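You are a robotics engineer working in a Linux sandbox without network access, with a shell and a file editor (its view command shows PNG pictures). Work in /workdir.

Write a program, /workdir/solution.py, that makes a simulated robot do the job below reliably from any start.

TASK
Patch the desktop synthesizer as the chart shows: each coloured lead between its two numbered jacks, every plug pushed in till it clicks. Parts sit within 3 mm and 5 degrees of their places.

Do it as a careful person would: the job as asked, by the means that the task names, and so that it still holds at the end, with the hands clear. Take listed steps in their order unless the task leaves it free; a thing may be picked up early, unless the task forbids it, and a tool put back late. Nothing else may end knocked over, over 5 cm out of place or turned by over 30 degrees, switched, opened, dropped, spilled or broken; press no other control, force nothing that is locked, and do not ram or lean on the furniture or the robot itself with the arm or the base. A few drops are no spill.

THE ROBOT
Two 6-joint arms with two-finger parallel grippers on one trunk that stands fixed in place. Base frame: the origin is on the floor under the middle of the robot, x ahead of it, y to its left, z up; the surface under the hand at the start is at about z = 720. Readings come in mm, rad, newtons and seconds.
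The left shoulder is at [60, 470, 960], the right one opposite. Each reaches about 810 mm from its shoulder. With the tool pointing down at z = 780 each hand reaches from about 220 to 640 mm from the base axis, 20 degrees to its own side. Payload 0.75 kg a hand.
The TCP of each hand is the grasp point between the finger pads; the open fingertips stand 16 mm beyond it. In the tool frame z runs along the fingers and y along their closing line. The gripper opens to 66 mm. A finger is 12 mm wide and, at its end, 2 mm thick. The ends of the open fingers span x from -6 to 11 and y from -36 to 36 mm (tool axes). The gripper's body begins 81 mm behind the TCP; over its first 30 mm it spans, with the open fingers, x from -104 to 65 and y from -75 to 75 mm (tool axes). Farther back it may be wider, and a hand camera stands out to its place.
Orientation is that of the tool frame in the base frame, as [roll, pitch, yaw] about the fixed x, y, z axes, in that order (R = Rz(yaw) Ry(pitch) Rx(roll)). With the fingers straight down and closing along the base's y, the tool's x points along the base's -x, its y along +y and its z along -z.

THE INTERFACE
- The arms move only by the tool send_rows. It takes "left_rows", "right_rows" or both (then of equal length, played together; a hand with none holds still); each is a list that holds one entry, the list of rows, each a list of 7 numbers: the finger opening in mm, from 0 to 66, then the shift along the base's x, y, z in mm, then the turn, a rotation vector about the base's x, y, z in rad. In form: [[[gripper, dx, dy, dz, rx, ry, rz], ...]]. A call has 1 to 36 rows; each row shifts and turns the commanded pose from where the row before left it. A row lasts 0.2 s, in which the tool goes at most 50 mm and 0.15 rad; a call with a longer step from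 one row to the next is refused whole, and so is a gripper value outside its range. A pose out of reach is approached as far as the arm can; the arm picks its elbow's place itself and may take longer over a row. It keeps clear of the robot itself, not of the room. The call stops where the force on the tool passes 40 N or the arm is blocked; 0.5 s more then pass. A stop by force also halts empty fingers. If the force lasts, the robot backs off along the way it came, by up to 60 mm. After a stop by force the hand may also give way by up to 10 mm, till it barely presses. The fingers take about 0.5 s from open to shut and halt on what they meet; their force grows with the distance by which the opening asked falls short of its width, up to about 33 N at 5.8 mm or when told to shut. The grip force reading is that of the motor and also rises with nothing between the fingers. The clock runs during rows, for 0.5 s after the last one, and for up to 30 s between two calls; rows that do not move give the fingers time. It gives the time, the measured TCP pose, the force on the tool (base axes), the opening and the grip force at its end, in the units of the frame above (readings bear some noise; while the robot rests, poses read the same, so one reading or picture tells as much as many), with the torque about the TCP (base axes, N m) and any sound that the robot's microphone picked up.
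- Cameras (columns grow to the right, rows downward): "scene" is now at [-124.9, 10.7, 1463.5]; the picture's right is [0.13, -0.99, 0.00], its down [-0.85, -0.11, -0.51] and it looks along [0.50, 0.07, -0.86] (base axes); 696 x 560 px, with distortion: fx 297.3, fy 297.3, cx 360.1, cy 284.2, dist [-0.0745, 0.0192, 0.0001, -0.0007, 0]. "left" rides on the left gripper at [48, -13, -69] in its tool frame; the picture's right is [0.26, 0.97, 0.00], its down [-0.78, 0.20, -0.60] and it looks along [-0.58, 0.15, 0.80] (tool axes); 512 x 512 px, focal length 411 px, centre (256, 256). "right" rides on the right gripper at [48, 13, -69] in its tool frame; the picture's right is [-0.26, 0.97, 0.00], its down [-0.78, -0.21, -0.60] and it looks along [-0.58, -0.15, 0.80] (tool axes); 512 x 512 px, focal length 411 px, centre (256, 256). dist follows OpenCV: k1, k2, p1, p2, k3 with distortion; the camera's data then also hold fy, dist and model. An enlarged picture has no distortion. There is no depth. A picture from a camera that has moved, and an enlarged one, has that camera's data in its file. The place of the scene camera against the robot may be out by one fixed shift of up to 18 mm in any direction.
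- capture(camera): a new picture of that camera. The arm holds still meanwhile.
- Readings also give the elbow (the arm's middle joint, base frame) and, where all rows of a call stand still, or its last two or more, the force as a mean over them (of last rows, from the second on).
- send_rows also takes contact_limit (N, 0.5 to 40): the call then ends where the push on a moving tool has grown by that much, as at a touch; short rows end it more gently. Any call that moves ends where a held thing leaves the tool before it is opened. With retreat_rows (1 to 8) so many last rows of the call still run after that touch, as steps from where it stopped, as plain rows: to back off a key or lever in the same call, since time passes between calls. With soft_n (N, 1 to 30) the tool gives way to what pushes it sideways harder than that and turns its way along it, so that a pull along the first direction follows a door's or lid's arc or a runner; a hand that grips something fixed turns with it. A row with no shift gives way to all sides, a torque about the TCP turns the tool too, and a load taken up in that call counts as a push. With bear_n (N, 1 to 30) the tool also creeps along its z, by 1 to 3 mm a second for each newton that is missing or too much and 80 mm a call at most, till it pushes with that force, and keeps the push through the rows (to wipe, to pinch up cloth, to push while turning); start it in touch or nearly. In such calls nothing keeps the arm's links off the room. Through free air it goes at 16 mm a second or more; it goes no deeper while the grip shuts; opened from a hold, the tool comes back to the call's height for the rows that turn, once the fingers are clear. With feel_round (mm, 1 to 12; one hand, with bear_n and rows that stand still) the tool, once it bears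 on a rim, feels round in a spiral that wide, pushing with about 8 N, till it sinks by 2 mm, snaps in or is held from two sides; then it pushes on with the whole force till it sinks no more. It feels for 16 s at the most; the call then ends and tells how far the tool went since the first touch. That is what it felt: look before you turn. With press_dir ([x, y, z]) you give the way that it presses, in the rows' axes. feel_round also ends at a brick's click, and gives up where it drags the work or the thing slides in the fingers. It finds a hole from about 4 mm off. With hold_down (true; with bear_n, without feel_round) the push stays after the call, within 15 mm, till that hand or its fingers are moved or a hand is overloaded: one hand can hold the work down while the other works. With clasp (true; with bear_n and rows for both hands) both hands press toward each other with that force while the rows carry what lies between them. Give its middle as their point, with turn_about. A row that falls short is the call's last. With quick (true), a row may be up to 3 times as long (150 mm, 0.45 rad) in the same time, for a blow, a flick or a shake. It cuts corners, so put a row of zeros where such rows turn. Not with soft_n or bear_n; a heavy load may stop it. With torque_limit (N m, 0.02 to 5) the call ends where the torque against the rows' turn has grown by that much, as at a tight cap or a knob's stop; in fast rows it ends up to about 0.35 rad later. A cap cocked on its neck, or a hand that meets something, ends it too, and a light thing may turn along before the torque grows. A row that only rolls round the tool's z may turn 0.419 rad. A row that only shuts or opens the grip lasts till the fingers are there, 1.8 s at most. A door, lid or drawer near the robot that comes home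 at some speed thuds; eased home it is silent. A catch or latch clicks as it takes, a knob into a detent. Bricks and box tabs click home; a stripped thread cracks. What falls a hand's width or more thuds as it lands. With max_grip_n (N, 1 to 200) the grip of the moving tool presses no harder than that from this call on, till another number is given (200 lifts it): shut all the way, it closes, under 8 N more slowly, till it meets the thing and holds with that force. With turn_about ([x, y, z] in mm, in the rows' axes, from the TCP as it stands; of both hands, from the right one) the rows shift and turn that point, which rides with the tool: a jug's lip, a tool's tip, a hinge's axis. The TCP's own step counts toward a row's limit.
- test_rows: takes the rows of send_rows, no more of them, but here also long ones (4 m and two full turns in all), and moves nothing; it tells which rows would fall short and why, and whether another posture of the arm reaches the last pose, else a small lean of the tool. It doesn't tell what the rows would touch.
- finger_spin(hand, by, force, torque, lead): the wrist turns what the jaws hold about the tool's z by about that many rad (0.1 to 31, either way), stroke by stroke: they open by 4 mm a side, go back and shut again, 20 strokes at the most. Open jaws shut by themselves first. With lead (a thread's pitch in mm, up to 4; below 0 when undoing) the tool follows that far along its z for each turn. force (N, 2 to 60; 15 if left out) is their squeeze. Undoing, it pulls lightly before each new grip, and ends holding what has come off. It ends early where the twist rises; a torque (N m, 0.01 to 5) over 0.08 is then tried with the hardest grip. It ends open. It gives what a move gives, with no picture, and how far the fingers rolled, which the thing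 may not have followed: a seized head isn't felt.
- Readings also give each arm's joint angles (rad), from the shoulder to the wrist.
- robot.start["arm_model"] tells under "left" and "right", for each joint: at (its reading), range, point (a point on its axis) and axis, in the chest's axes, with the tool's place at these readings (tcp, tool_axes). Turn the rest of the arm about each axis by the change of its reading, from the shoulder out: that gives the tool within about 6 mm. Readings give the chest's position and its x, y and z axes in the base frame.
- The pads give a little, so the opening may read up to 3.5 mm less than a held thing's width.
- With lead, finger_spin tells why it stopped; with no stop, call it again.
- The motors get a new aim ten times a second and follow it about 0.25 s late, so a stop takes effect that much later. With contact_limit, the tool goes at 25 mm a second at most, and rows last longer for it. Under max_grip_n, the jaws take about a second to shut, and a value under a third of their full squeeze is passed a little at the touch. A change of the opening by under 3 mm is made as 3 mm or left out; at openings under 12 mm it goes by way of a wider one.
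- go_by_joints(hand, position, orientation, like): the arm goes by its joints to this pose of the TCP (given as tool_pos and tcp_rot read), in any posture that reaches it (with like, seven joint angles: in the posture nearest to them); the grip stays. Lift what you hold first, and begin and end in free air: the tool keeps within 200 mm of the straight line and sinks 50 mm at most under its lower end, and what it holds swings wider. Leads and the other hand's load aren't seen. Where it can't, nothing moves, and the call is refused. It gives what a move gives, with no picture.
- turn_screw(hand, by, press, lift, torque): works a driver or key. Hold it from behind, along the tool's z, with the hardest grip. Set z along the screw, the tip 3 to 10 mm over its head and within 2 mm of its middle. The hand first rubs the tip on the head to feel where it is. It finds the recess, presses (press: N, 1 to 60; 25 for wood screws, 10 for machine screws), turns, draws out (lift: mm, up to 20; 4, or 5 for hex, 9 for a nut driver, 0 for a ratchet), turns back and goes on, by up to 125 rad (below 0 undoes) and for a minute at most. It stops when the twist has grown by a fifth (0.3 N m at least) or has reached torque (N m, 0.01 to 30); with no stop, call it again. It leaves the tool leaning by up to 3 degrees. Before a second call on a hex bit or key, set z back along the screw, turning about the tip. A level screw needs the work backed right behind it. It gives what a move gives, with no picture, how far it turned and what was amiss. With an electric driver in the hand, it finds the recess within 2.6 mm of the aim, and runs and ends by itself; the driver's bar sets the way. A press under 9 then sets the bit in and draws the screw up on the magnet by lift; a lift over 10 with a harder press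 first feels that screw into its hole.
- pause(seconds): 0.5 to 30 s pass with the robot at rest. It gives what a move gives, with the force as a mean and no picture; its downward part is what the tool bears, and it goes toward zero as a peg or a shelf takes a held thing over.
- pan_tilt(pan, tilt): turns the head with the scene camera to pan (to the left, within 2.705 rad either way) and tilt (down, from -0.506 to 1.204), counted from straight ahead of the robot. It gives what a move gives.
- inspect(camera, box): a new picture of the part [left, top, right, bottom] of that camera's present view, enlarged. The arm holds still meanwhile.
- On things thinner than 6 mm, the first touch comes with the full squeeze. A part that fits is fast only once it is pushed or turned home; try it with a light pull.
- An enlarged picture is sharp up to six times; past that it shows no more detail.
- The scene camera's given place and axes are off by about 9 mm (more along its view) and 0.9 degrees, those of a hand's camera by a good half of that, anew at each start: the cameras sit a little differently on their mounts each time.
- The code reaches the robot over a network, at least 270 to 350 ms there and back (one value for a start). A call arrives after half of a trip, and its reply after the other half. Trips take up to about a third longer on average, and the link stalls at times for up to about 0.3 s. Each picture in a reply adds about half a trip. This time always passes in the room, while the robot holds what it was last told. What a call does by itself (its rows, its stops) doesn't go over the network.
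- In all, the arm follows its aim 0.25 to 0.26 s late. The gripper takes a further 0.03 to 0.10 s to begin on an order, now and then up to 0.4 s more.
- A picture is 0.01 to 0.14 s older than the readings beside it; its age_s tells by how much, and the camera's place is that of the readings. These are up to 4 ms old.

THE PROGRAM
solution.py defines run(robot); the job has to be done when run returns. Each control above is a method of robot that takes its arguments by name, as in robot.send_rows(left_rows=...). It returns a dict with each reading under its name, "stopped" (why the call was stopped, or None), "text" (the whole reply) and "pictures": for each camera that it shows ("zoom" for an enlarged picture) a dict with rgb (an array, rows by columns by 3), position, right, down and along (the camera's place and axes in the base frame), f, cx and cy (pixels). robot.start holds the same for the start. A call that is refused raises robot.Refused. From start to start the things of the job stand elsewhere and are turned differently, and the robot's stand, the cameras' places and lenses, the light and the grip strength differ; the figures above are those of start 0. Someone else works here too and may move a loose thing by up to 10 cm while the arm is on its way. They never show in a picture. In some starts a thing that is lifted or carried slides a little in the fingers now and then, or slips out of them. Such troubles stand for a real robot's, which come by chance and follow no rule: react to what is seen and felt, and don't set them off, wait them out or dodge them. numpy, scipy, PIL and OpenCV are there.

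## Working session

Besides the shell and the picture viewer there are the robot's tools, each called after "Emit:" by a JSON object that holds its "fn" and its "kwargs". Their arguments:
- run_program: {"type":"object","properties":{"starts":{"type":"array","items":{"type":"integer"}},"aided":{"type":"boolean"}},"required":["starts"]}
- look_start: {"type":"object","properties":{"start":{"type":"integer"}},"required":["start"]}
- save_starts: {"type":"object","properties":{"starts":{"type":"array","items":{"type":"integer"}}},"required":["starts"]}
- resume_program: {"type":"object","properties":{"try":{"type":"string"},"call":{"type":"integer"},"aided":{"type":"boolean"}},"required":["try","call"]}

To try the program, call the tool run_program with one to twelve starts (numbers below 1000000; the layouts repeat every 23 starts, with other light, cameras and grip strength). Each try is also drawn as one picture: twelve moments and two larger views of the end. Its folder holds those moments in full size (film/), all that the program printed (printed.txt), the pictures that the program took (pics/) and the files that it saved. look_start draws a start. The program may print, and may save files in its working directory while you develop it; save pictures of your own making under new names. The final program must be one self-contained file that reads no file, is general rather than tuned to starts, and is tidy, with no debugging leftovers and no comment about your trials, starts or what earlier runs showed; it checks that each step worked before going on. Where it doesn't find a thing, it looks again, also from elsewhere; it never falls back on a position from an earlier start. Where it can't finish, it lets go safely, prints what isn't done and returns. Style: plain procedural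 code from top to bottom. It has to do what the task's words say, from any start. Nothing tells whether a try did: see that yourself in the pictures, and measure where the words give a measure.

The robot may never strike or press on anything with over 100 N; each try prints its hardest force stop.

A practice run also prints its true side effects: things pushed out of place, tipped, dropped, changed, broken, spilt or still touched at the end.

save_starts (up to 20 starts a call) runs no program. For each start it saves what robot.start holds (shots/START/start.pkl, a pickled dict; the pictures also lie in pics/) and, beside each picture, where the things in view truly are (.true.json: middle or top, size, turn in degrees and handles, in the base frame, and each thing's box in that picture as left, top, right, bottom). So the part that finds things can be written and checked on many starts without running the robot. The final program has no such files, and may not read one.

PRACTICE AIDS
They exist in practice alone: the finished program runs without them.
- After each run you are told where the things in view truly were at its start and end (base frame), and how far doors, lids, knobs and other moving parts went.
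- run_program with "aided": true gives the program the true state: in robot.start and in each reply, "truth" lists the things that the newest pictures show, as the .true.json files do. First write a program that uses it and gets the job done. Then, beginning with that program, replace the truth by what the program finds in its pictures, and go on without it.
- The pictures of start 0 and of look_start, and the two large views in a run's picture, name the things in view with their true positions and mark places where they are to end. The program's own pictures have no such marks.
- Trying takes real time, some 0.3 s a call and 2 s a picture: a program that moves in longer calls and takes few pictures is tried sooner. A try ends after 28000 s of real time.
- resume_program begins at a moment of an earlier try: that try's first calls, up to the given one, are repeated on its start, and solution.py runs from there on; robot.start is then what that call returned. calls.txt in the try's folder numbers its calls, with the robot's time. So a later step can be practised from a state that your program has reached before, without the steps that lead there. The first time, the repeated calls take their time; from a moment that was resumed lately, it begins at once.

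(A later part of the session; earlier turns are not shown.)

```bash
cd /workdir; ls; ls src dev runs; cat src/_head.py src/a_geometry.py
```

```text
dev
pics
runs
shots
solution.py
src
start0
dev:
ba.py
ba2.py
ba3.pkl
ba3.py
base.py
cal.pkl
dbg.py
e1.py
e2.py
e3.py
e4.py
e5.py
e6.py
fing.py
fing2.py
fing3.py
geo.py
k1.py
k2.py
kin.py
kin2.py
lib.py
mk.sh
mont.py
p1.py
p2.py
p3.py
p4.py
r1.py
state.py
t1.py
t2.py
t3.py
t4.py
t5.py

runs:
002_start1
004_start0
005_start0
006_start0
007_start0
008_start0
008_start1
008_start3
008_start7
009_start1
009_start8
010_start1
011_start1
012_start0
013_start0
014_start0
015_start0
016_start0
017_start0
017_start3
018_start2
019_start0
019_start6
020_start0
021_start2

src:
_head.py
a_geometry.py
b_arm.py
c_calib.py
d_plug.py
f_hands.py
import cv2
import numpy as np
from scipy.optimize import least_squares
from scipy.spatial.transform import Rotation

# The synthesizer, in its own frame: 16 jack rings on the front and a number disc on top above each.
JACK_HEIGHT = 30.0
JACKS = np.array([[0.0, (7.5 - k) * 28.0, 0.0] for k in range(16)])
MARKS = np.vstack([JACKS, JACKS + [12.1, 0, 24.7]])
MARK_SIZES = np.repeat([12.0, 21.4], 16)
CASE = np.array([[0.0, -247, -30], [107, 247, 36]])

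# A plug, along its own x from the middle of its body: (station, radius) of boot, body, pin and cable end.
PLUG_PROFILE = [[(-23, 2.8), (-13, 4.5)], [(-13.1, 4.9), (-12.8, 5.7), (-12, 6), (13.1, 6)],
                [(13, 1.77), (25.1, 1.77), (26.8, 0.45)], [(-35, 2.6), (-23, 2.1)]]
PLUG_RADIUS, PLUG_SHOULDER, PLUG_TIP = 6.0, 13.1, 26.8

# The hand, in the tool frame: the outline of one fingertip at zero opening, and the corners of what is behind it.
FINGER_OUTLINE = np.array([[11.0, 12.5, -8], [6.1, 1.45, 16.5], [6.35, -0.2, 16], [-3.45, -0.25, 16], [-12.45, 2.3, -8]])
HAND_CORNERS = np.array([[x, y * side, z] for side in (1, -1) for x, y, z in
                         [(6, 12, 16), (-4, 12, 16), (11, 23, -8), (-13, 14, -8), (65, 30, -60), (20, 70, -81)]])
PITCH = np.radians(20)

# Likely sizes of an arm's errors: joint offsets, sag, base shift, tool shift, tool turn.
ERROR_SIZES = np.r_[0.02, 0.02, 0.02, 0.05, 0.04, 0.07, [0.01] * 4, [15.0] * 3, [2.0] * 3, [0.007] * 3]


# ---------------------------------------------------------------- geometry and pictures

def turn(vector):
    return cv2.Rodrigues(np.asarray(vector, float))[0]


def turn_to(new, old):
    return Rotation.from_matrix(new @ old.T).as_rotvec()


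def unit(v):
    return v / np.maximum(np.linalg.norm(v, axis=-1, keepdims=True), 1e-9)


def nearest_rotation(matrix):
    u, _, v = np.linalg.svd(matrix)
    return u @ v


def heading(yaw):
    return np.array([np.cos(yaw), np.sin(yaw), 0.0])


def camera_of(picture):
    """A camera is a dict: place t, axes R, focal length f, centre c and its picture."""
    axes = np.column_stack([picture["right"], picture["down"], picture["along"]])
    return {"t": np.array(picture["position"], float), "R": nearest_rotation(axes), "f": picture["f"],
            "c": np.array([picture["cx"], picture["cy"]]) - 0.5, "rgb": np.ascontiguousarray(picture["rgb"])}


def nudged(cam, change):
    return dict(cam, t=cam["t"] + change[:3], R=turn(change[3:6]) @ cam["R"])


def depth_of(cam, points):
    return (points - cam["t"]) @ cam["R"][:, 2]


def project(cam, points):
    local = (points - cam["t"]) @ cam["R"]
    return local[..., :2] / np.maximum(local[..., 2:], 1.0) * cam["f"] + cam["c"]


def rays_of(cam, pixels):
    flat = (np.asarray(pixels, float) - cam["c"]) / cam["f"]
    return np.concatenate([flat, np.ones_like(flat[..., :1])], -1) @ cam["R"].T


def on_level(cam, pixels, z):
    rays = rays_of(cam, pixels)
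    return cam["t"] + rays * (z - cam["t"][2]) / np.minimum(rays[..., 2:], -1e-3)


def in_picture(cam, pixels, margin=3):
    size = np.array(cam["rgb"].shape[1::-1])
    return ((pixels >= margin) & (pixels < size - margin)).all(-1)


def sample(image, pixels):
    """Values of an image at sub-pixel places; the last axis of the result holds the channels."""
    flat = pixels.reshape(-1, 2).astype(np.float32)
    grid = np.zeros((len(flat) // 1024 + 1, 1024, 2), np.float32)
    grid.reshape(-1, 2)[:len(flat)] = flat
    values = cv2.remap(image, grid, None, cv2.INTER_LINEAR, borderMode=cv2.BORDER_REPLICATE)
    values = values.reshape(grid.size // 2, -1)
    return values[:len(flat)].reshape(*pixels.shape[:-1], values.shape[1])


def smooth(cam, sigma=0.8):
    return cv2.GaussianBlur(cam["rgb"].astype(np.float32), (0, 0), sigma)


def find_edges(image, pixels, normals, reach, falling=False):
    """Offset along each normal to the best edge near the pixel, and that edge's strength."""
    steps = np.arange(-reach - 1, reach + 1.01, 0.5)
    values = sample(image, pixels[:, None] + steps[:, None] * normals[:, None])
    slope, steps = values[:, 2:] - values[:, :-2], steps[1:-1]
    strength = np.maximum(-slope[..., 0], 0) if falling else np.linalg.norm(slope, axis=2)
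    best = np.argmax((strength * np.exp(-0.5 * (steps / reach) ** 2))[:, 1:-1], 1) + 1
    before, peak, after = (strength[np.arange(len(best)), best + k] for k in (-1, 0, 1))
    shift = np.clip(0.5 * (before - after) / np.minimum(before - 2 * peak + after, -1e-6), -1, 1)
    return steps[best] + 0.5 * shift, np.where(peak >= np.maximum(before, after), peak, 0)


def find_ovals(rgb):
    """Bright ovals with something dark inside (jack rings, number discs): column, row, long diameter."""
    grey = cv2.GaussianBlur(rgb.min(2), (0, 0), 0.7)
    found = []
    for level in (25, 35, 50, 70, 95, 125, 160, 195, 225):
        contours, tree = cv2.findContours((grey > level).astype(np.uint8), cv2.RETR_CCOMP, cv2.CHAIN_APPROX_NONE)
        for contour, links in zip(contours, tree[0] if contours else []):
            if links[3] >= 0 or links[2] < 0 or not 16 < len(contour) < 1500:
                continue
            centre, size, angle = cv2.fitEllipse(contour)
            if not min(size) > 4:
                continue
            local = (contour[:, 0] - centre) @ turn([0, 0, np.radians(angle)])[:2, :2] / size * 2
            error = np.sqrt(np.mean((np.linalg.norm(local, axis=1) - 1) ** 2) * size[0] * size[1]) / 2
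            if error < 0.42 + 0.004 * max(size):
                found.append([*centre, max(size) + 1, error])
    found = np.array(sorted(found, key=lambda oval: oval[3])).reshape(-1, 4)
    ovals = []
    while len(found):
        same = np.linalg.norm(found[:, :2] - found[0, :2], axis=1) < found[0, 2] / 4
        ovals.append(np.median(found[same, :3], 0))
        found = found[~same]
    return np.array(ovals).reshape(-1, 3)
```

```bash
cd /workdir; cat src/b_arm.py src/c_calib.py
```

```text
# ---------------------------------------------------------------- the arms

def make_arm(robot, hand):
    start, joints = robot.start, [0, 1, 3, 4, 5, 6]
    model = start["arm_model"][hand]
    chest = np.array(start["chest position"], float)
    arm = {"robot": robot, "hand": hand, "side": 1 if hand == "left" else -1,
           "at": np.array(model["at"])[joints], "range": np.array(model["range"])[joints],
           "points": np.array(model["point"])[joints] + chest, "axes": unit(np.array(model["axis"])[joints]),
           "tcp": np.array(model["tcp"]) + chest, "tool": nearest_rotation(np.array(model["tool_axes"]).T),
           "errors": np.zeros(len(ERROR_SIZES)), "views": [], "slack": np.zeros(6), "opening": 66.0}
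    take_readings(arm, start)
    cam = camera_of(start["pictures"][hand])
    place, axes = arm["read"]
    arm["mount"] = {"t": axes.T @ (cam["t"] - place), "R": axes.T @ cam["R"]}
    return arm


def chain(arm, q):
    """Place and axes of the tool at joint angles q, and the Jacobian there."""
    axes, shift, pivots, spins = np.eye(3), np.zeros(3), [], []
    for point, axis, angle in zip(arm["points"], arm["axes"], q - arm["at"]):
        pivots.append(axes @ point + shift)
        spins.append(axes @ axis)
        axes = axes @ turn(axis * angle)
        shift = pivots[-1] - axes @ point
    place, spins = axes @ arm["tcp"] + shift, np.array(spins)
    return place, axes @ arm["tool"], np.vstack([np.cross(spins, place - np.array(pivots)).T, spins.T])


def true_chain(arm, q, errors=None):
    """The same with the arm's errors: joint offsets, sag under gravity, a shifted base and a shifted tool."""
    errors = arm["errors"] if errors is None else errors
    bend = errors[:6].copy()
    bend[1:5] += errors[6:10] * chain(arm, q)[2][2, 1:5] / [500, 400, 200, 200]
    place, axes, jacobian = chain(arm, q + bend)
    return place + errors[10:13] + axes @ errors[13:16], axes @ turn(errors[16:19]), jacobian


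def joints_for(arm, place, axes, model=true_chain):
    """Joint angles that bring the tool to a pose, found from the present ones; None if there are none."""
    q = arm["q"].copy()
    for _ in range(60):
        now, now_axes, jacobian = model(arm, q)
        weights = np.array([1, 1, 1, 200, 200, 200])
        miss, jacobian = np.r_[place - now, turn_to(axes, now_axes)] * weights, jacobian * weights[:, None]
        if np.abs(miss).max() < 0.02:
            return q
        step = np.linalg.solve(jacobian.T @ jacobian + 9 * np.eye(6), jacobian.T @ miss)
        q = np.clip(q + step / max(1, np.abs(step).max() / 0.3), *arm["range"].T)
    return None


def take_readings(arm, reply):
    hand = arm["hand"]
    arm["read"] = (np.array(reply[hand + "_tool_pos"], float),
                   Rotation.from_euler("xyz", reply[hand + "_tcp_rot"]).as_matrix())
    arm["q"] = np.array(reply[hand + "_joint angles"])[[0, 1, 3, 4, 5, 6]]
    exact = joints_for(arm, *arm["read"], model=chain)
    if exact is not None and np.abs(exact - arm["q"]).max() < 0.02:
        arm["q"] = exact
    arm["width"] = reply[hand + "_gripper_width"]
    arm["force"] = np.array(reply[hand + "_wrist_force"], float)


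def tool_pose(arm):
    return true_chain(arm, arm["q"])[:2]


def send(arm, steps, opening=None, **options):
    """Play steps (shift and turn); 'slack' keeps track of how far the command lies ahead of the reading."""
    if opening is not None:
        arm["opening"] = opening
    place, axes = arm["read"]
    rows = [[float(arm["opening"]), *map(float, step)] for step in steps]
    reply = arm["robot"].send_rows(**{arm["hand"] + "_rows": [rows]}, **options)
    take_readings(arm, reply)
    aim = turn(arm["slack"][3:]) @ axes
    for step in steps:
        aim = turn(step[3:]) @ aim
    ahead = arm["slack"][:3] + np.sum(steps, 0)[:3] + place - arm["read"][0]
    arm["slack"] = np.r_[ahead, turn_to(aim, arm["read"][1])]
    if reply["stopped"] or "bear_n" in options:
        arm["slack"] = np.zeros(6)
    return reply


def steps_of(change, speed):
    """A move split into rows that ease in and out; speed is in mm a row."""
    count = int(np.ceil(max(np.linalg.norm(change[:3]) / speed, np.linalg.norm(change[3:]) / 0.09, 1))) + 1
    share = np.sin(np.linspace(0, np.pi, count + 2)[1:-1]) ** 0.5
    return list(share[:, None] / share.sum() * change)


def move(arm, poses, opening=None, speed=25, **options):
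    """Take the tool through true poses; returns whether it ran without a stop."""
    place, axes = arm["read"][0] + arm["slack"][:3], turn(arm["slack"][3:]) @ arm["read"][1]
    steps = []
    for pose in poses:
        q = joints_for(arm, *pose)
        if q is None:
            return False
        goal, goal_axes, _ = chain(arm, q)
        steps += steps_of(np.r_[goal - place, turn_to(goal_axes, axes)], speed)
        place, axes = goal, goal_axes
    return not any(send(arm, steps[k:k + 36], opening, **options)["stopped"] for k in range(0, len(steps), 36))


def shift(arm, by, speed=10, **options):
    return send(arm, steps_of(np.r_[by, 0, 0, 0], speed), **options)


def set_opening(arm, opening):
    send(arm, [np.zeros(6)] * 3, opening)


def hand_camera(arm, box=None):
    """A new picture of the hand's camera, with its pose in the tool frame."""
    if box is None:
        reply = arm["robot"].capture(camera=arm["hand"])
    else:
        reply = arm["robot"].inspect(camera=arm["hand"], box=[int(v) for v in box])
    picture = reply["pictures"][arm["hand"] if box is None else "zoom"]
    cam = dict(camera_of(picture), **arm["mount"])
    tip, base = FINGER_OUTLINE[[1, 3, 2]], np.vstack([FINGER_OUTLINE[[0, 4]], [11, 3.5, -8]])
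    finger = np.vstack([tip, tip + 2.4 * (base - tip)]) + [0, arm["width"] / 2, 0]
    return dict(cam, fingers=[project(cam, finger), project(cam, finger * [1, -1, 1])])


def in_room(cam, place, axes):
    return dict(cam, t=place + axes @ cam["t"], R=axes @ cam["R"])


def tool_axes(yaw, pitch=PITCH, roll=0.0):
    """The tool pointing down, leaning forward by pitch and rolled about its heading."""
    return turn([0, 0, yaw]) @ turn([roll, 0, 0]) @ turn([0, -pitch, 0]) @ np.diag([-1.0, 1, -1])


# ---------------------------------------------------------------- calibration

def finger_outline(width):
    """Points and directions along the outline of both open fingers, in the tool frame."""
    edge = np.r_[[0] * 16, [2] * 8, [3] * 12]
    share = np.r_[np.linspace(0.2, 0.95, 16), np.linspace(0.12, 0.88, 8), np.linspace(0.06, 0.7, 12)][:, None]
    corners = (FINGER_OUTLINE + [0, width / 2, 0]) * np.array([[[1, 1, 1]], [[1, -1, 1]]])
    along = (corners[:, edge + 1] - corners[:, edge])
    return (corners[:, edge] + share * along).reshape(-1, 3), (along * [[[-1]], [[1]]]).reshape(-1, 3)


def pixel_normals(cam, points, along):
    pixels = project(cam, points)
    return pixels, unit((project(cam, points + 0.001 * along) - pixels)[:, ::-1] * [1, -1])


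def fit_mount(shots):
    """How the hand's camera really sits against the fingers, from pictures at several openings."""
    grid = np.mgrid[-15:15.1:1.25, -15:15.1:1.25, -15:15.1:1.25].reshape(3, -1).T
    score = -0.0004 * (grid ** 2).sum(1)
    for cam, width in shots:
        points, along = finger_outline(width)
        normals = pixel_normals(cam, points, along)[1]
        light = np.log(smooth(cam, 2.5).max(2) + 20)
        pixels = project(cam, points - grid[:, None])
        score += np.minimum(sample(light, pixels + 5 * normals) - sample(light, pixels - 5 * normals), 0.6).mean((1, 2))
    change, sizes = np.r_[grid[score.argmax()], 0, 0, 0], np.array([5, 5, 5, 0.007, 0.007, 0.007])
    for reach in (8, 4, 2):
        seen = []
        for cam, width in shots:
            points, along = finger_outline(width)
            pixels, normals = pixel_normals(nudged(cam, change), points, along)
            offset, strength = find_edges(smooth(cam), pixels, normals, reach)
            good = (strength > 6) & in_picture(cam, pixels)
            seen.append((cam, points[good], (pixels + offset[:, None] * normals)[good], normals[good]))

        def misses(change):
            gaps = [((project(nudged(cam, change), points) - at) * normals).sum(1) for cam, points, at, normals in seen]
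            return np.r_[np.concatenate(gaps) / (0.3 * reach), change / sizes]

        fit = least_squares(misses, change, loss="soft_l1", x_scale=sizes)
        change = fit.x
    fitted = nudged(shots[0][0], change)
    return {"t": fitted["t"], "R": fitted["R"]}, np.sum(np.abs(fit.fun[:-6]) < 1.5) / (len(shots) * len(along))


def synth_point(synth, local):
    """From the synthesizer's frame (origin in the middle of the jack row, x into the jacks) to the room."""
    return synth["place"] + np.asarray(local, float) @ turn([0, 0, synth["yaw"]]).T


def match_marks(cam, marks, gate):
    """Pair the ovals of a picture with the synthesizer's marks, which may be seen up to gate pixels off."""
    ovals = find_ovals(cam["rgb"])
    expected = project(cam, marks)
    sizes = MARK_SIZES * cam["f"] / np.maximum(depth_of(cam, marks), 1)
    alike = np.abs(ovals[:, 2, None] / sizes - 1) < 0.25
    gaps = ovals[:, None, :2] - expected
    best = (0, np.zeros(0, int), np.zeros((0, 2)))
    for i, k in zip(*np.nonzero(alike & (np.linalg.norm(gaps, axis=2) < gate))):
        apart = np.where(alike, np.linalg.norm(gaps - gaps[i, k], axis=2), np.inf)
        paired = apart.min(1) < 3 + np.linalg.norm(ovals[:, :2] - ovals[i, :2], axis=1) * min(0.14, gate / 300)
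        score = paired.sum() - 0.9 * np.linalg.norm(gaps[i, k]) / gate
        if score > best[0]:
            best = (score, apart.argmin(1)[paired], ovals[paired, :2])
    return best[1:]


def view_misses(arm, view, errors):
    q, cam, marks, pixels = view
    gaps = (project(in_room(cam, *true_chain(arm, q, errors)[:2]), marks) - pixels) * 410 / cam["f"]
    return gaps.ravel()


def refit_arm(arm):
    """Fit the arm's errors to its views of the synthesizer; the newest view counts most."""
    weights = [0.9 ** min(age, 8) / 0.6 for age in range(len(arm["views"]))][::-1]

    def misses(scaled):
        gaps = [view_misses(arm, view, scaled * ERROR_SIZES) * w for view, w in zip(arm["views"], weights)]
        return np.concatenate([gap / (1 + (gap / 2) ** 2) ** 0.25 for gap in gaps] + [scaled])

    arm["errors"] = least_squares(misses, arm["errors"] / ERROR_SIZES, max_nfev=8).x * ERROR_SIZES


def sight_synth(arm, synth, cam, gate=14):
    """Use the rings and discs in a hand picture to improve the arm's model; returns how many were seen."""
    marks = synth_point(synth, MARKS)
    which, pixels = match_marks(in_room(cam, *tool_pose(arm)), marks, gate * cam["f"] / 410)
    if len(which) >= 2:
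        arm["views"] = arm["views"][-24:] + [(arm["q"].copy(), dict(cam, rgb=None), marks[which], pixels)]
        refit_arm(arm)
    return len(which)
```

```bash
cd /workdir; cat src/d_plug.py src/f_hands.py
```

```text
# ---------------------------------------------------------------- measuring a plug

def plug_parts():
    angles = np.linspace(0, 2 * np.pi, 24, endpoint=False)
    return [np.array([[station, radius * np.cos(a), radius * np.sin(a)] for station, radius in part for a in angles])
            for part in PLUG_PROFILE]


def plug_at(place, yaw):
    """A plug is a dict: place t of its body's middle and axes R, with x towards the pin."""
    return {"t": np.array(place, float), "R": turn([0, 0, yaw])}


def yaw_of(plug):
    return np.arctan2(plug["R"][1, 0], plug["R"][0, 0])


def plug_pixels(cam, plug, local):
    return project(cam, plug["t"] + local @ plug["R"].T)


def plug_outline(cam, plug):
    """The part of a plug's outline that the fingers leave free: points in its own frame, pixels, outward normals."""
    parts, scale = plug_parts(), cam["f"] / depth_of(cam, plug["t"])
    shapes = [plug_pixels(cam, plug, part).astype(np.float32) for part in parts]
    covered = np.zeros(cam["rgb"].shape[:2], np.uint8)
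    for shape in shapes + cam.get("fingers", []):
        cv2.fillConvexPoly(covered, cv2.convexHull((shape * 16).astype(np.int32)), 255, shift=4)
    found = []
    for part, shape in zip(parts[:3], shapes):
        ring = cv2.convexHull(shape, returnPoints=False)[:, 0]
        ring = np.r_[ring, ring[0]]
        sides = np.diff(shape[ring], axis=0)
        way = np.r_[0, np.cumsum(np.linalg.norm(sides, axis=1))]
        stops = np.arange(0.01, way[-1], 0.7 * scale)
        points = np.column_stack([np.interp(stops, way, column) for column in part[ring].T])
        found.append(np.c_[points, unit(sides[:, ::-1] * [1, -1])[np.searchsorted(way, stops) - 1]])
    points, normals = np.split(np.vstack(found), [3], axis=1)
    pixels = plug_pixels(cam, plug, points)
    beside = sample(covered, pixels + np.array([1.5, 1.5 + 0.6 * scale])[:, None, None] * normals)
    free = (beside == 0).all((0, 2)) & in_picture(cam, pixels)
    return points[free], pixels[free], normals[free]


def fit_plug(cams, plug, sizes, reaches=(1.5, 0.8, 0.5)):
    """Fit a plug's pose to the edges in the pictures; also returns the share of its outline that was found."""
    images, change = [smooth(cam) for cam in cams], np.zeros(6)
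    for reach in reaches:
        seen, total = [], 0
        for cam, image in zip(cams, images):
            points, pixels, normals = plug_outline(cam, nudged(plug, change))
            scale = cam["f"] / depth_of(cam, plug["t"])
            offset, strength = find_edges(image, pixels, normals, max(reach * scale, 1.5))
            good, total = strength > 3, total + len(points)
            seen.append((cam, points[good], (pixels + offset[:, None] * normals)[good], normals[good], scale))

        def misses(scaled):
            guess = nudged(plug, scaled * sizes)
            gaps = [((plug_pixels(cam, guess, points) - at) * normals).sum(1) / scale for cam, points, at, normals, scale in seen]
            return np.r_[np.concatenate(gaps) / (0.3 * reach), scaled]

        fit = least_squares(misses, change / sizes, loss="soft_l1", max_nfev=15)
        change = fit.x * sizes
    return nudged(plug, change), np.sum(np.abs(fit.fun[:-6]) < 1.7) / max(total, 30)
# ---------------------------------------------------------------- handling a plug

def in_synth(synth, points):
    return (points - synth["place"]) @ turn([0, 0, synth["yaw"]])


def jack_plug(synth, jack, gap=0.0):
    """The pose of a plug in front of a jack, gap mm short of home."""
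    return plug_at(synth_point(synth, JACKS[jack] - [PLUG_SHOULDER + gap, 0, 0]), synth["yaw"])


def can_take(arm, synth, place, axes):
    """Whether the arm can hold this pose with room to spare in elbow and wrist, and clear of the synthesizer."""
    corners = in_synth(synth, place + HAND_CORNERS @ axes.T)
    if ((corners > CASE[0] - 1) & (corners < CASE[1] + 1)).all(1).any():
        return False
    q = joints_for(arm, place, axes)
    return q is not None and q[2] > 0.62 and abs(q[4]) > 0.2 and (np.abs(q[[3, 5]]) < 2.9).all()


def grips_for(arm, synth, plug):
    """The tool poses in which the arm can take a plug by its body, with the fingertips just over the board."""
    side = arm["side"]
    for pitch, roll in np.radians([(20, 0), (12, 0), (20, -10 * side), (28, -10 * side), (20, 10 * side), (3, 0)]):
        axes = tool_axes(yaw_of(plug), pitch, roll)
        drop = max(-(axes @ corner)[2] for corner in [(6.35, 7, 16), (6.35, -7, 16)]) - (PLUG_RADIUS - 0.8)
        point = np.array([2.0, 0, (drop + 2 * axes[2, 0]) / -axes[2, 2]])
        place = plug["t"] - (1 + 12 * max(PITCH - pitch, 0)) * plug["R"][:, 0] - axes @ point
        if can_take(arm, synth, place, axes):
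            yield place, axes


def in_hand(plug, place, axes):
    return {"t": axes.T @ (plug["t"] - place), "R": axes.T @ plug["R"]}


def tool_for(held, goal, roll=0.0):
    """The tool pose that brings a held plug to a level pose, rolled about the plug's axis."""
    along = held["R"][:, 0]
    up = unit(np.cross(along, [0, 1, 0]))
    axes = goal["R"] @ turn([roll, 0, 0]) @ np.array([along, np.cross(up, along), up])
    return goal["t"] - axes @ held["t"], axes


def plugging_pose(arm, synth, held, jack, filled):
    """A tool pose in which the arm can push the held plug home, or None; it leans further where there is room."""
    side = arm["side"]
    for roll in [0, -9, 9, -17] + ([] if jack - side in filled else [-27]):
        place, axes = tool_for(held, jack_plug(synth, jack), np.radians(roll * side))
        if can_take(arm, synth, place, axes) and joints_for(arm, place + 22 * heading(synth["yaw"]), axes) is not None:
            return place, axes
    return None


def glide(arm, pose, offsets, opening=None):
    """Approach a pose through offsets in short steps, making up for the arm's lag; returns the last miss."""
    for k, offset in enumerate(offsets[1:]):
        place, axes = tool_pose(arm)
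        lag = np.r_[pose[0] + offsets[k] - place, turn_to(pose[1], axes) * (k == 0)] * (0.9 if k < 2 else 0.55)
        send(arm, [(np.r_[offset - offsets[k], 0, 0, 0] + np.clip(lag, -12, 12)) / 2] * 2, opening)
    return pose[0] + offsets[-1] - tool_pose(arm)[0]


def raised(pose, by):
    return pose[0] + [0, 0, by], pose[1]


def press(arm, direction, force, rows=6, **options):
    """Push along a direction with a steady force; returns whether a click was heard."""
    reply = send(arm, [np.zeros(6)] * rows, bear_n=force, press_dir=[float(v) for v in direction], **options)
    return any(word in str(reply.get("heard", "")) for word in ("snap", "click"))


def park(arm):
    place, axes = tool_pose(arm)
    rest = np.array([300.0, 430 * arm["side"], 1030]), tool_axes(0, 0)
    move(arm, [(place + [-10, 0, 60], axes), rest] if place[2] < 900 else [rest], speed=40)
```

```bash
cd /workdir; cat dev/t4.py dev/dbg.py dev/mk.sh dev/lib.py
```

```text
CH=dict(orange=(10,13),red=(3,6),green=(7,12),white=(14,16))
def calibrate(arm,synth):
    sg=arm['side']; at=lambda *l: synth_point(synth,l)
    move(arm,[(at(-110,sg*200,130),tool_axes(0))],66)
    cam=hand_camera(arm); print('first',sight_synth(arm,synth,cam,80))
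    move(arm,[(at(-110,sg*200,40),tool_axes(0,0))],66)
    shots=[(hand_camera(arm),arm['width'])]; set_opening(arm,44); shots.append((hand_camera(arm),arm['width']))
    old=arm['mount']; arm['mount'],ok=fit_mount(shots); print('mount',arm['mount']['t']-old['t'],ok)
    arm['views']=[(q,dict(c,**arm['mount']),m,p) for q,c,m,p in arm['views']]; refit_arm(arm)
    for l,R in [((-110,sg*180,100),tool_axes(0)),((-20,sg*170,90),tool_axes(0,0)),((-60,sg*150,25),tool_axes(0,0.5)),((-40,sg*90,50),tool_axes(0,PITCH,-sg*0.2))]:
        if not move(arm,[(at(*l),R)],66): print('skip'); continue
        cam=hand_camera(arm); e=arm['errors']; n=sight_synth(arm,synth,cam,40)
        print('view',n,'before %.2f'%np.abs(view_misses(arm,arm['views'][-1],e)).mean(),'after',[round(float(np.abs(view_misses(arm,v,arm['errors'])).mean()),2) for v in arm['views']])
    park(arm)
def tr(robot,box):
    r=robot.inspect(camera='scene',box=box); return camera_of(r['pictures']['zoom']),r['truth']
def survey(robot):
    a,ta=tr(robot,[165,200,365,361]); b,tb=tr(robot,[355,200,555,361])
    T={(t['name'],tuple(t['centre'])):t for t in ta+tb}; T=list(T.values())
    dump('scene',cams=[a,b],truth=T); return T
def tplug(t): return plug_at(t['centre'],np.radians(t['yaw']+90))
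def near(T,colour,p):
    c=[t for t in T if t['name'].startswith(colour+' synth plug')]
    return min(c,key=lambda t:np.linalg.norm(np.array(t['centre'])-p)) if c else None
def shot(arm,tag,colour,p,**kw):
    cam=hand_camera(arm); T=LAST['truth']; t=near(T,colour,p)
    dump(tag,cam=cam,arm=bare(arm),colour=colour,truth=t,**kw); return cam,t
LAST={}
def do(arm,synth,colour,plug,jack,filled):
    grip=next(grips_for(arm,synth,plug))
    def viewing(dist,row):
        pt=arm['mount']['t']+dist*unit(arm['mount']['R']@[0,row,1]); pt[1]=0
        return plug['t']-grip[1]@pt,grip[1]
    v=viewing(150,-0.33)
    move(arm,[raised(v,70),v],44,speed=35); r0=arm['read'][0]
    cam,t=shot(arm,'hover',colour,plug['t'],plug=plug); n=sight_synth(arm,synth,cam); c1=in_room(cam,*tool_pose(arm))
    if DBG[0]: DBG[0]=0; print(LAST.keys(),r0,LAST.get(arm['hand']+'_tool_pos'),LAST['pictures'][arm['hand']]['position'])
    if t is None or np.linalg.norm(t['centre']-plug['t'])>4: print('MOVED',t); return False
    back=-heading(yaw_of(plug)); up=np.array([0,0,1.])
    move(arm,[(grip[0]+18*up+9*back,grip[1])],24)
    cam,t=shot(arm,'low',colour,plug['t'],plug=plug); n2=sight_synth(arm,synth,cam); c2=in_room(cam,*tool_pose(arm))
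    plug,ok=fit_plug([c2],plug,np.array([3,3,0.1,0.02,0.02,0.1]))
    print(' lying',n,n2,plug['t'],plug['R'][:,0],'ok %.2f'%ok,t and (t['centre'],t['yaw'],t['tilt']))
    grip=next(grips_for(arm,synth,plug),grip)
    miss=glide(arm,grip,np.outer([18,12,7,3.5,1.5,0],up+0.5*back))
    held=in_hand(plug,*tool_pose(arm)); set_opening(arm,0)
    held['t'][1]=0; a=held['R'][:,0]; held['R']=turn(np.cross(a,unit(a*[1,0,1])))@held['R']
    def zoom(tag):
        c=project(cam0,held['t']-3*held['R'][:,0]); z=hand_camera(arm,np.r_[c-100,c+100].clip(0,511)); dump(tag,cam=z,held=held,colour=colour,arm=bare(arm),truth=near(LAST['truth'],colour,tool_pose(arm)[0])); return z
    cam0=dict(cam); 
    h1,ok=fit_plug([zoom('grasped')],held,np.array([1,0.5,1,0.01,0.04,0.01]),(1.5,0.8,0.4,0.25))
    print(' grasp miss',miss,'w',arm['width'],'held',held['t'],held['R'][:,0],'fit',h1['t'],h1['R'][:,0],'ok %.2f'%ok)
    pose=plugging_pose(arm,synth,held,jack,filled); fw=heading(synth['yaw'])
    look=(pose[0]-35*fw+55*up,pose[1])
    move(arm,[raised(tool_pose(arm),50),look],speed=15)
    h2,ok=fit_plug([zoom('carried')],held,np.array([1,0.5,1,0.01,0.04,0.01]),(1.5,0.8,0.4,0.25))
    cam,t=shot(arm,'look',colour,look[0],held=held,h1=h1); n=sight_synth(arm,synth,cam)
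    p,R=tool_pose(arm); print(' look',n,'w',arm['width'],'fit',h2['t'],h2['R'][:,0],'ok %.2f'%ok,'room',p+R@h2['t'],t and (t['centre'],t['yaw'],t['tilt']))
    if arm['width']<8: print('LOST'); return False
    held=h2; pose=plugging_pose(arm,synth,held,jack,filled) or pose
    offs=[-(13.7+d)*fw+z*up for d,z in [(24,12),(18,8),(13,4.5),(9,2.2),(6,0.8),(3.5,0.2),(1,0)]]
    move(arm,[(pose[0]+offs[0],pose[1])],speed=15); miss=glide(arm,pose,offs)
    tip=held['t']+PLUG_TIP*held['R'][:,0]
    def st():
        p,R=tool_pose(arm); return in_synth(synth,p+R@tip)-JACKS[jack]
    def rot(): return np.degrees(turn_to(tool_pose(arm)[1],pose[1]))
    free=arm['slack'].copy(); hole=np.zeros(3); locked=False; felt=False; snap=False
    for k in range(26):
        s=st(); ex=arm['slack']-free
        print('  %2d'%k,s,'rot',rot(),'ex',ex[:3],np.degrees(ex[3:]),'F',arm['force'])
        if snap or np.linalg.norm(arm['force'])>35 or s[0]>19: break
        if s[0]<2.5 and ex[0]>4.5 and not felt:
            send(arm,[np.r_[-ex[:3]*0.6,0,0,0]]*1); snap=press(arm,fw,4,feel_round=3); felt=True; free=np.zeros(6); hole=st()*[0,1,1]; locked=True; print('  FEEL'); continue
        if s[0]>4.5 and not locked: hole=s*[0,0.7,0.7]; locked=True
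        step=np.r_[1.8*fw+0.5*(hole-s)*[0,1,1],-0.6*np.radians(rot())]
        r=send(arm,[step/2]*2); snap='snap' in str(r.get('heard'))
        if r['stopped']: break
    if not LAST['stopped']: send(arm,[(free*0.5-arm['slack'])/2]*2)
    print(' rest',st(),arm['force'])
    set_opening(arm,20); print(' open',st(),arm['force'])
    p,R=tool_pose(arm); move(arm,[(p-R[:,2]*35,R)],speed=12)
    cam,t=shot(arm,'out',colour,pose[0],jack=jack); print(' RESULT',colour,jack+1,snap,t and (t['centre'],t['yaw'],t['tilt']))
    return True
DBG=[1]
def run(robot):
    for name in ('send_rows','capture','inspect'):
        def wrap(f):
            def g(**k):
                r=f(**k); LAST.clear(); LAST.update(r)
                if r.get('heard'): print('   heard',r['heard'])
                if r.get('stopped'): print('   stopped',r['stopped'][:110])
                return r
            return g
        setattr(robot,name,wrap(getattr(robot,name)))
    arms=[make_arm(robot,h) for h in ('left','right')]
    pl=[t['centre'] for t in robot.start['truth'] if 'synth plug' in t['name']]
    x0=pl[0][0]; y0=max(p[1] for p in pl)-392
    synth=dict(place=np.array([x0+71,y0,778.]),yaw=0.)
    for a in arms: park(a)
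    r=robot.pan_tilt(pan=0.0,tilt=0.9); dump('wide',cams=[tr(robot,[160,120,560,442])[0]],synth=synth)
    robot.pan_tilt(pan=float(np.arctan2(y0,x0+150)),tilt=float(np.arctan2(690,x0+125)))
    dump('chart',cams=[tr(robot,[270,130,450,275])[0]],synth=synth)
    for a in arms: calibrate(a,synth)
    filled={}
    for colour,js in CH.items():
        js=[j-1 for j in js]
        for attempt in range(4):
            todo=[j for j in js if j not in filled]
            if not todo: break
            T=survey(robot)
            loose=[tplug(t) for t in T if t['name'].startswith(colour+' synth plug') and t['centre'][2]<768]
            print(colour,[(p['t'],round(np.degrees(yaw_of(p)))) for p in loose])
            if not loose: break
            opts=[]
            for j in todo:
                J=jack_plug(synth,j)['t']; loose.sort(key=lambda p:np.linalg.norm(p['t']-J))
                cross=len(loose)>1 and (loose[0]['t'][1]>loose[1]['t'][1])!=(j==js[0]); opts.append((np.linalg.norm(loose[-1]['t']-J)+100*cross,j,loose[0]))
            _,jack,plug=min(opts,key=lambda o:o[0])
            able=[a for a in sorted(arms,key=lambda a:-a['side']*(plug['t'][1]+jack_plug(synth,jack)['t'][1])) for g in list(grips_for(a,synth,plug))[:1] if plugging_pose(a,synth,in_hand(plug,*g),jack,filled)]
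            if not able: print('NO ARM',colour,jack+1); break
            print('==',colour,jack+1,able[0]['hand'])
            if do(able[0],synth,colour,plug,jack,filled): filled[jack]=colour
            park(able[0])
    survey(robot); print('filled',len(filled))
import pickle
np.set_printoptions(precision=2,suppress=True,linewidth=200)
CNT=[0]
def dump(tag,**kw):
    CNT[0]+=1; pickle.dump(kw,open('%03d_%s.pkl'%(CNT[0],tag),'wb'))
def bare(arm): return {k:v for k,v in arm.items() if k!='robot'}
def truth(robot,h='scene'):
    return [(t['name'].split()[0],t['centre'],t['yaw'],t.get('tilt')) for t in robot.capture(camera=h)['truth'] if 'plug' in t['name']]
def extra(o): return {k:v for k,v in o.items() if k not in ('text','truth','pictures','time_s') and not k.startswith(('left','right','chest','head')) and v}
#!/bin/bash
cd /workdir; (cat src/_head.py; for f in src/[a-z]_*.py; do cat $f; echo; echo; done; for f in "$@"; do cat dev/$f.py; done) > solution.py; python3 -m py_compile solution.py; rm -rf __pycache__
import glob,pickle,os,sys
os.environ['OMP_NUM_THREADS']='1'
_src=open('/workdir/src/_head.py').read()+''.join(open(f).read()+'\n\n' for f in sorted(glob.glob('/workdir/src/[a-y]_*.py')))
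open('/tmp/all_src.py','w').write(_src)
exec(compile(_src,'/tmp/all_src.py','exec'))
np.set_printoptions(precision=2,suppress=True,linewidth=200)
sys.path.insert(0,'/workdir/dev')
from mont import mont
def draw(im,p,col=(0,255,0),r=10):
    for q in np.asarray(p).reshape(-1,2):
        if np.all(np.abs(q)<5000): cv2.circle(im,(int(round(q[0]*16)),int(round(q[1]*16))),r,col,-1,cv2.LINE_AA,4)
def bgr(cam): return np.ascontiguousarray(cam['rgb'][:,:,::-1])
def ld(f): return pickle.load(open(f,'rb'))
```

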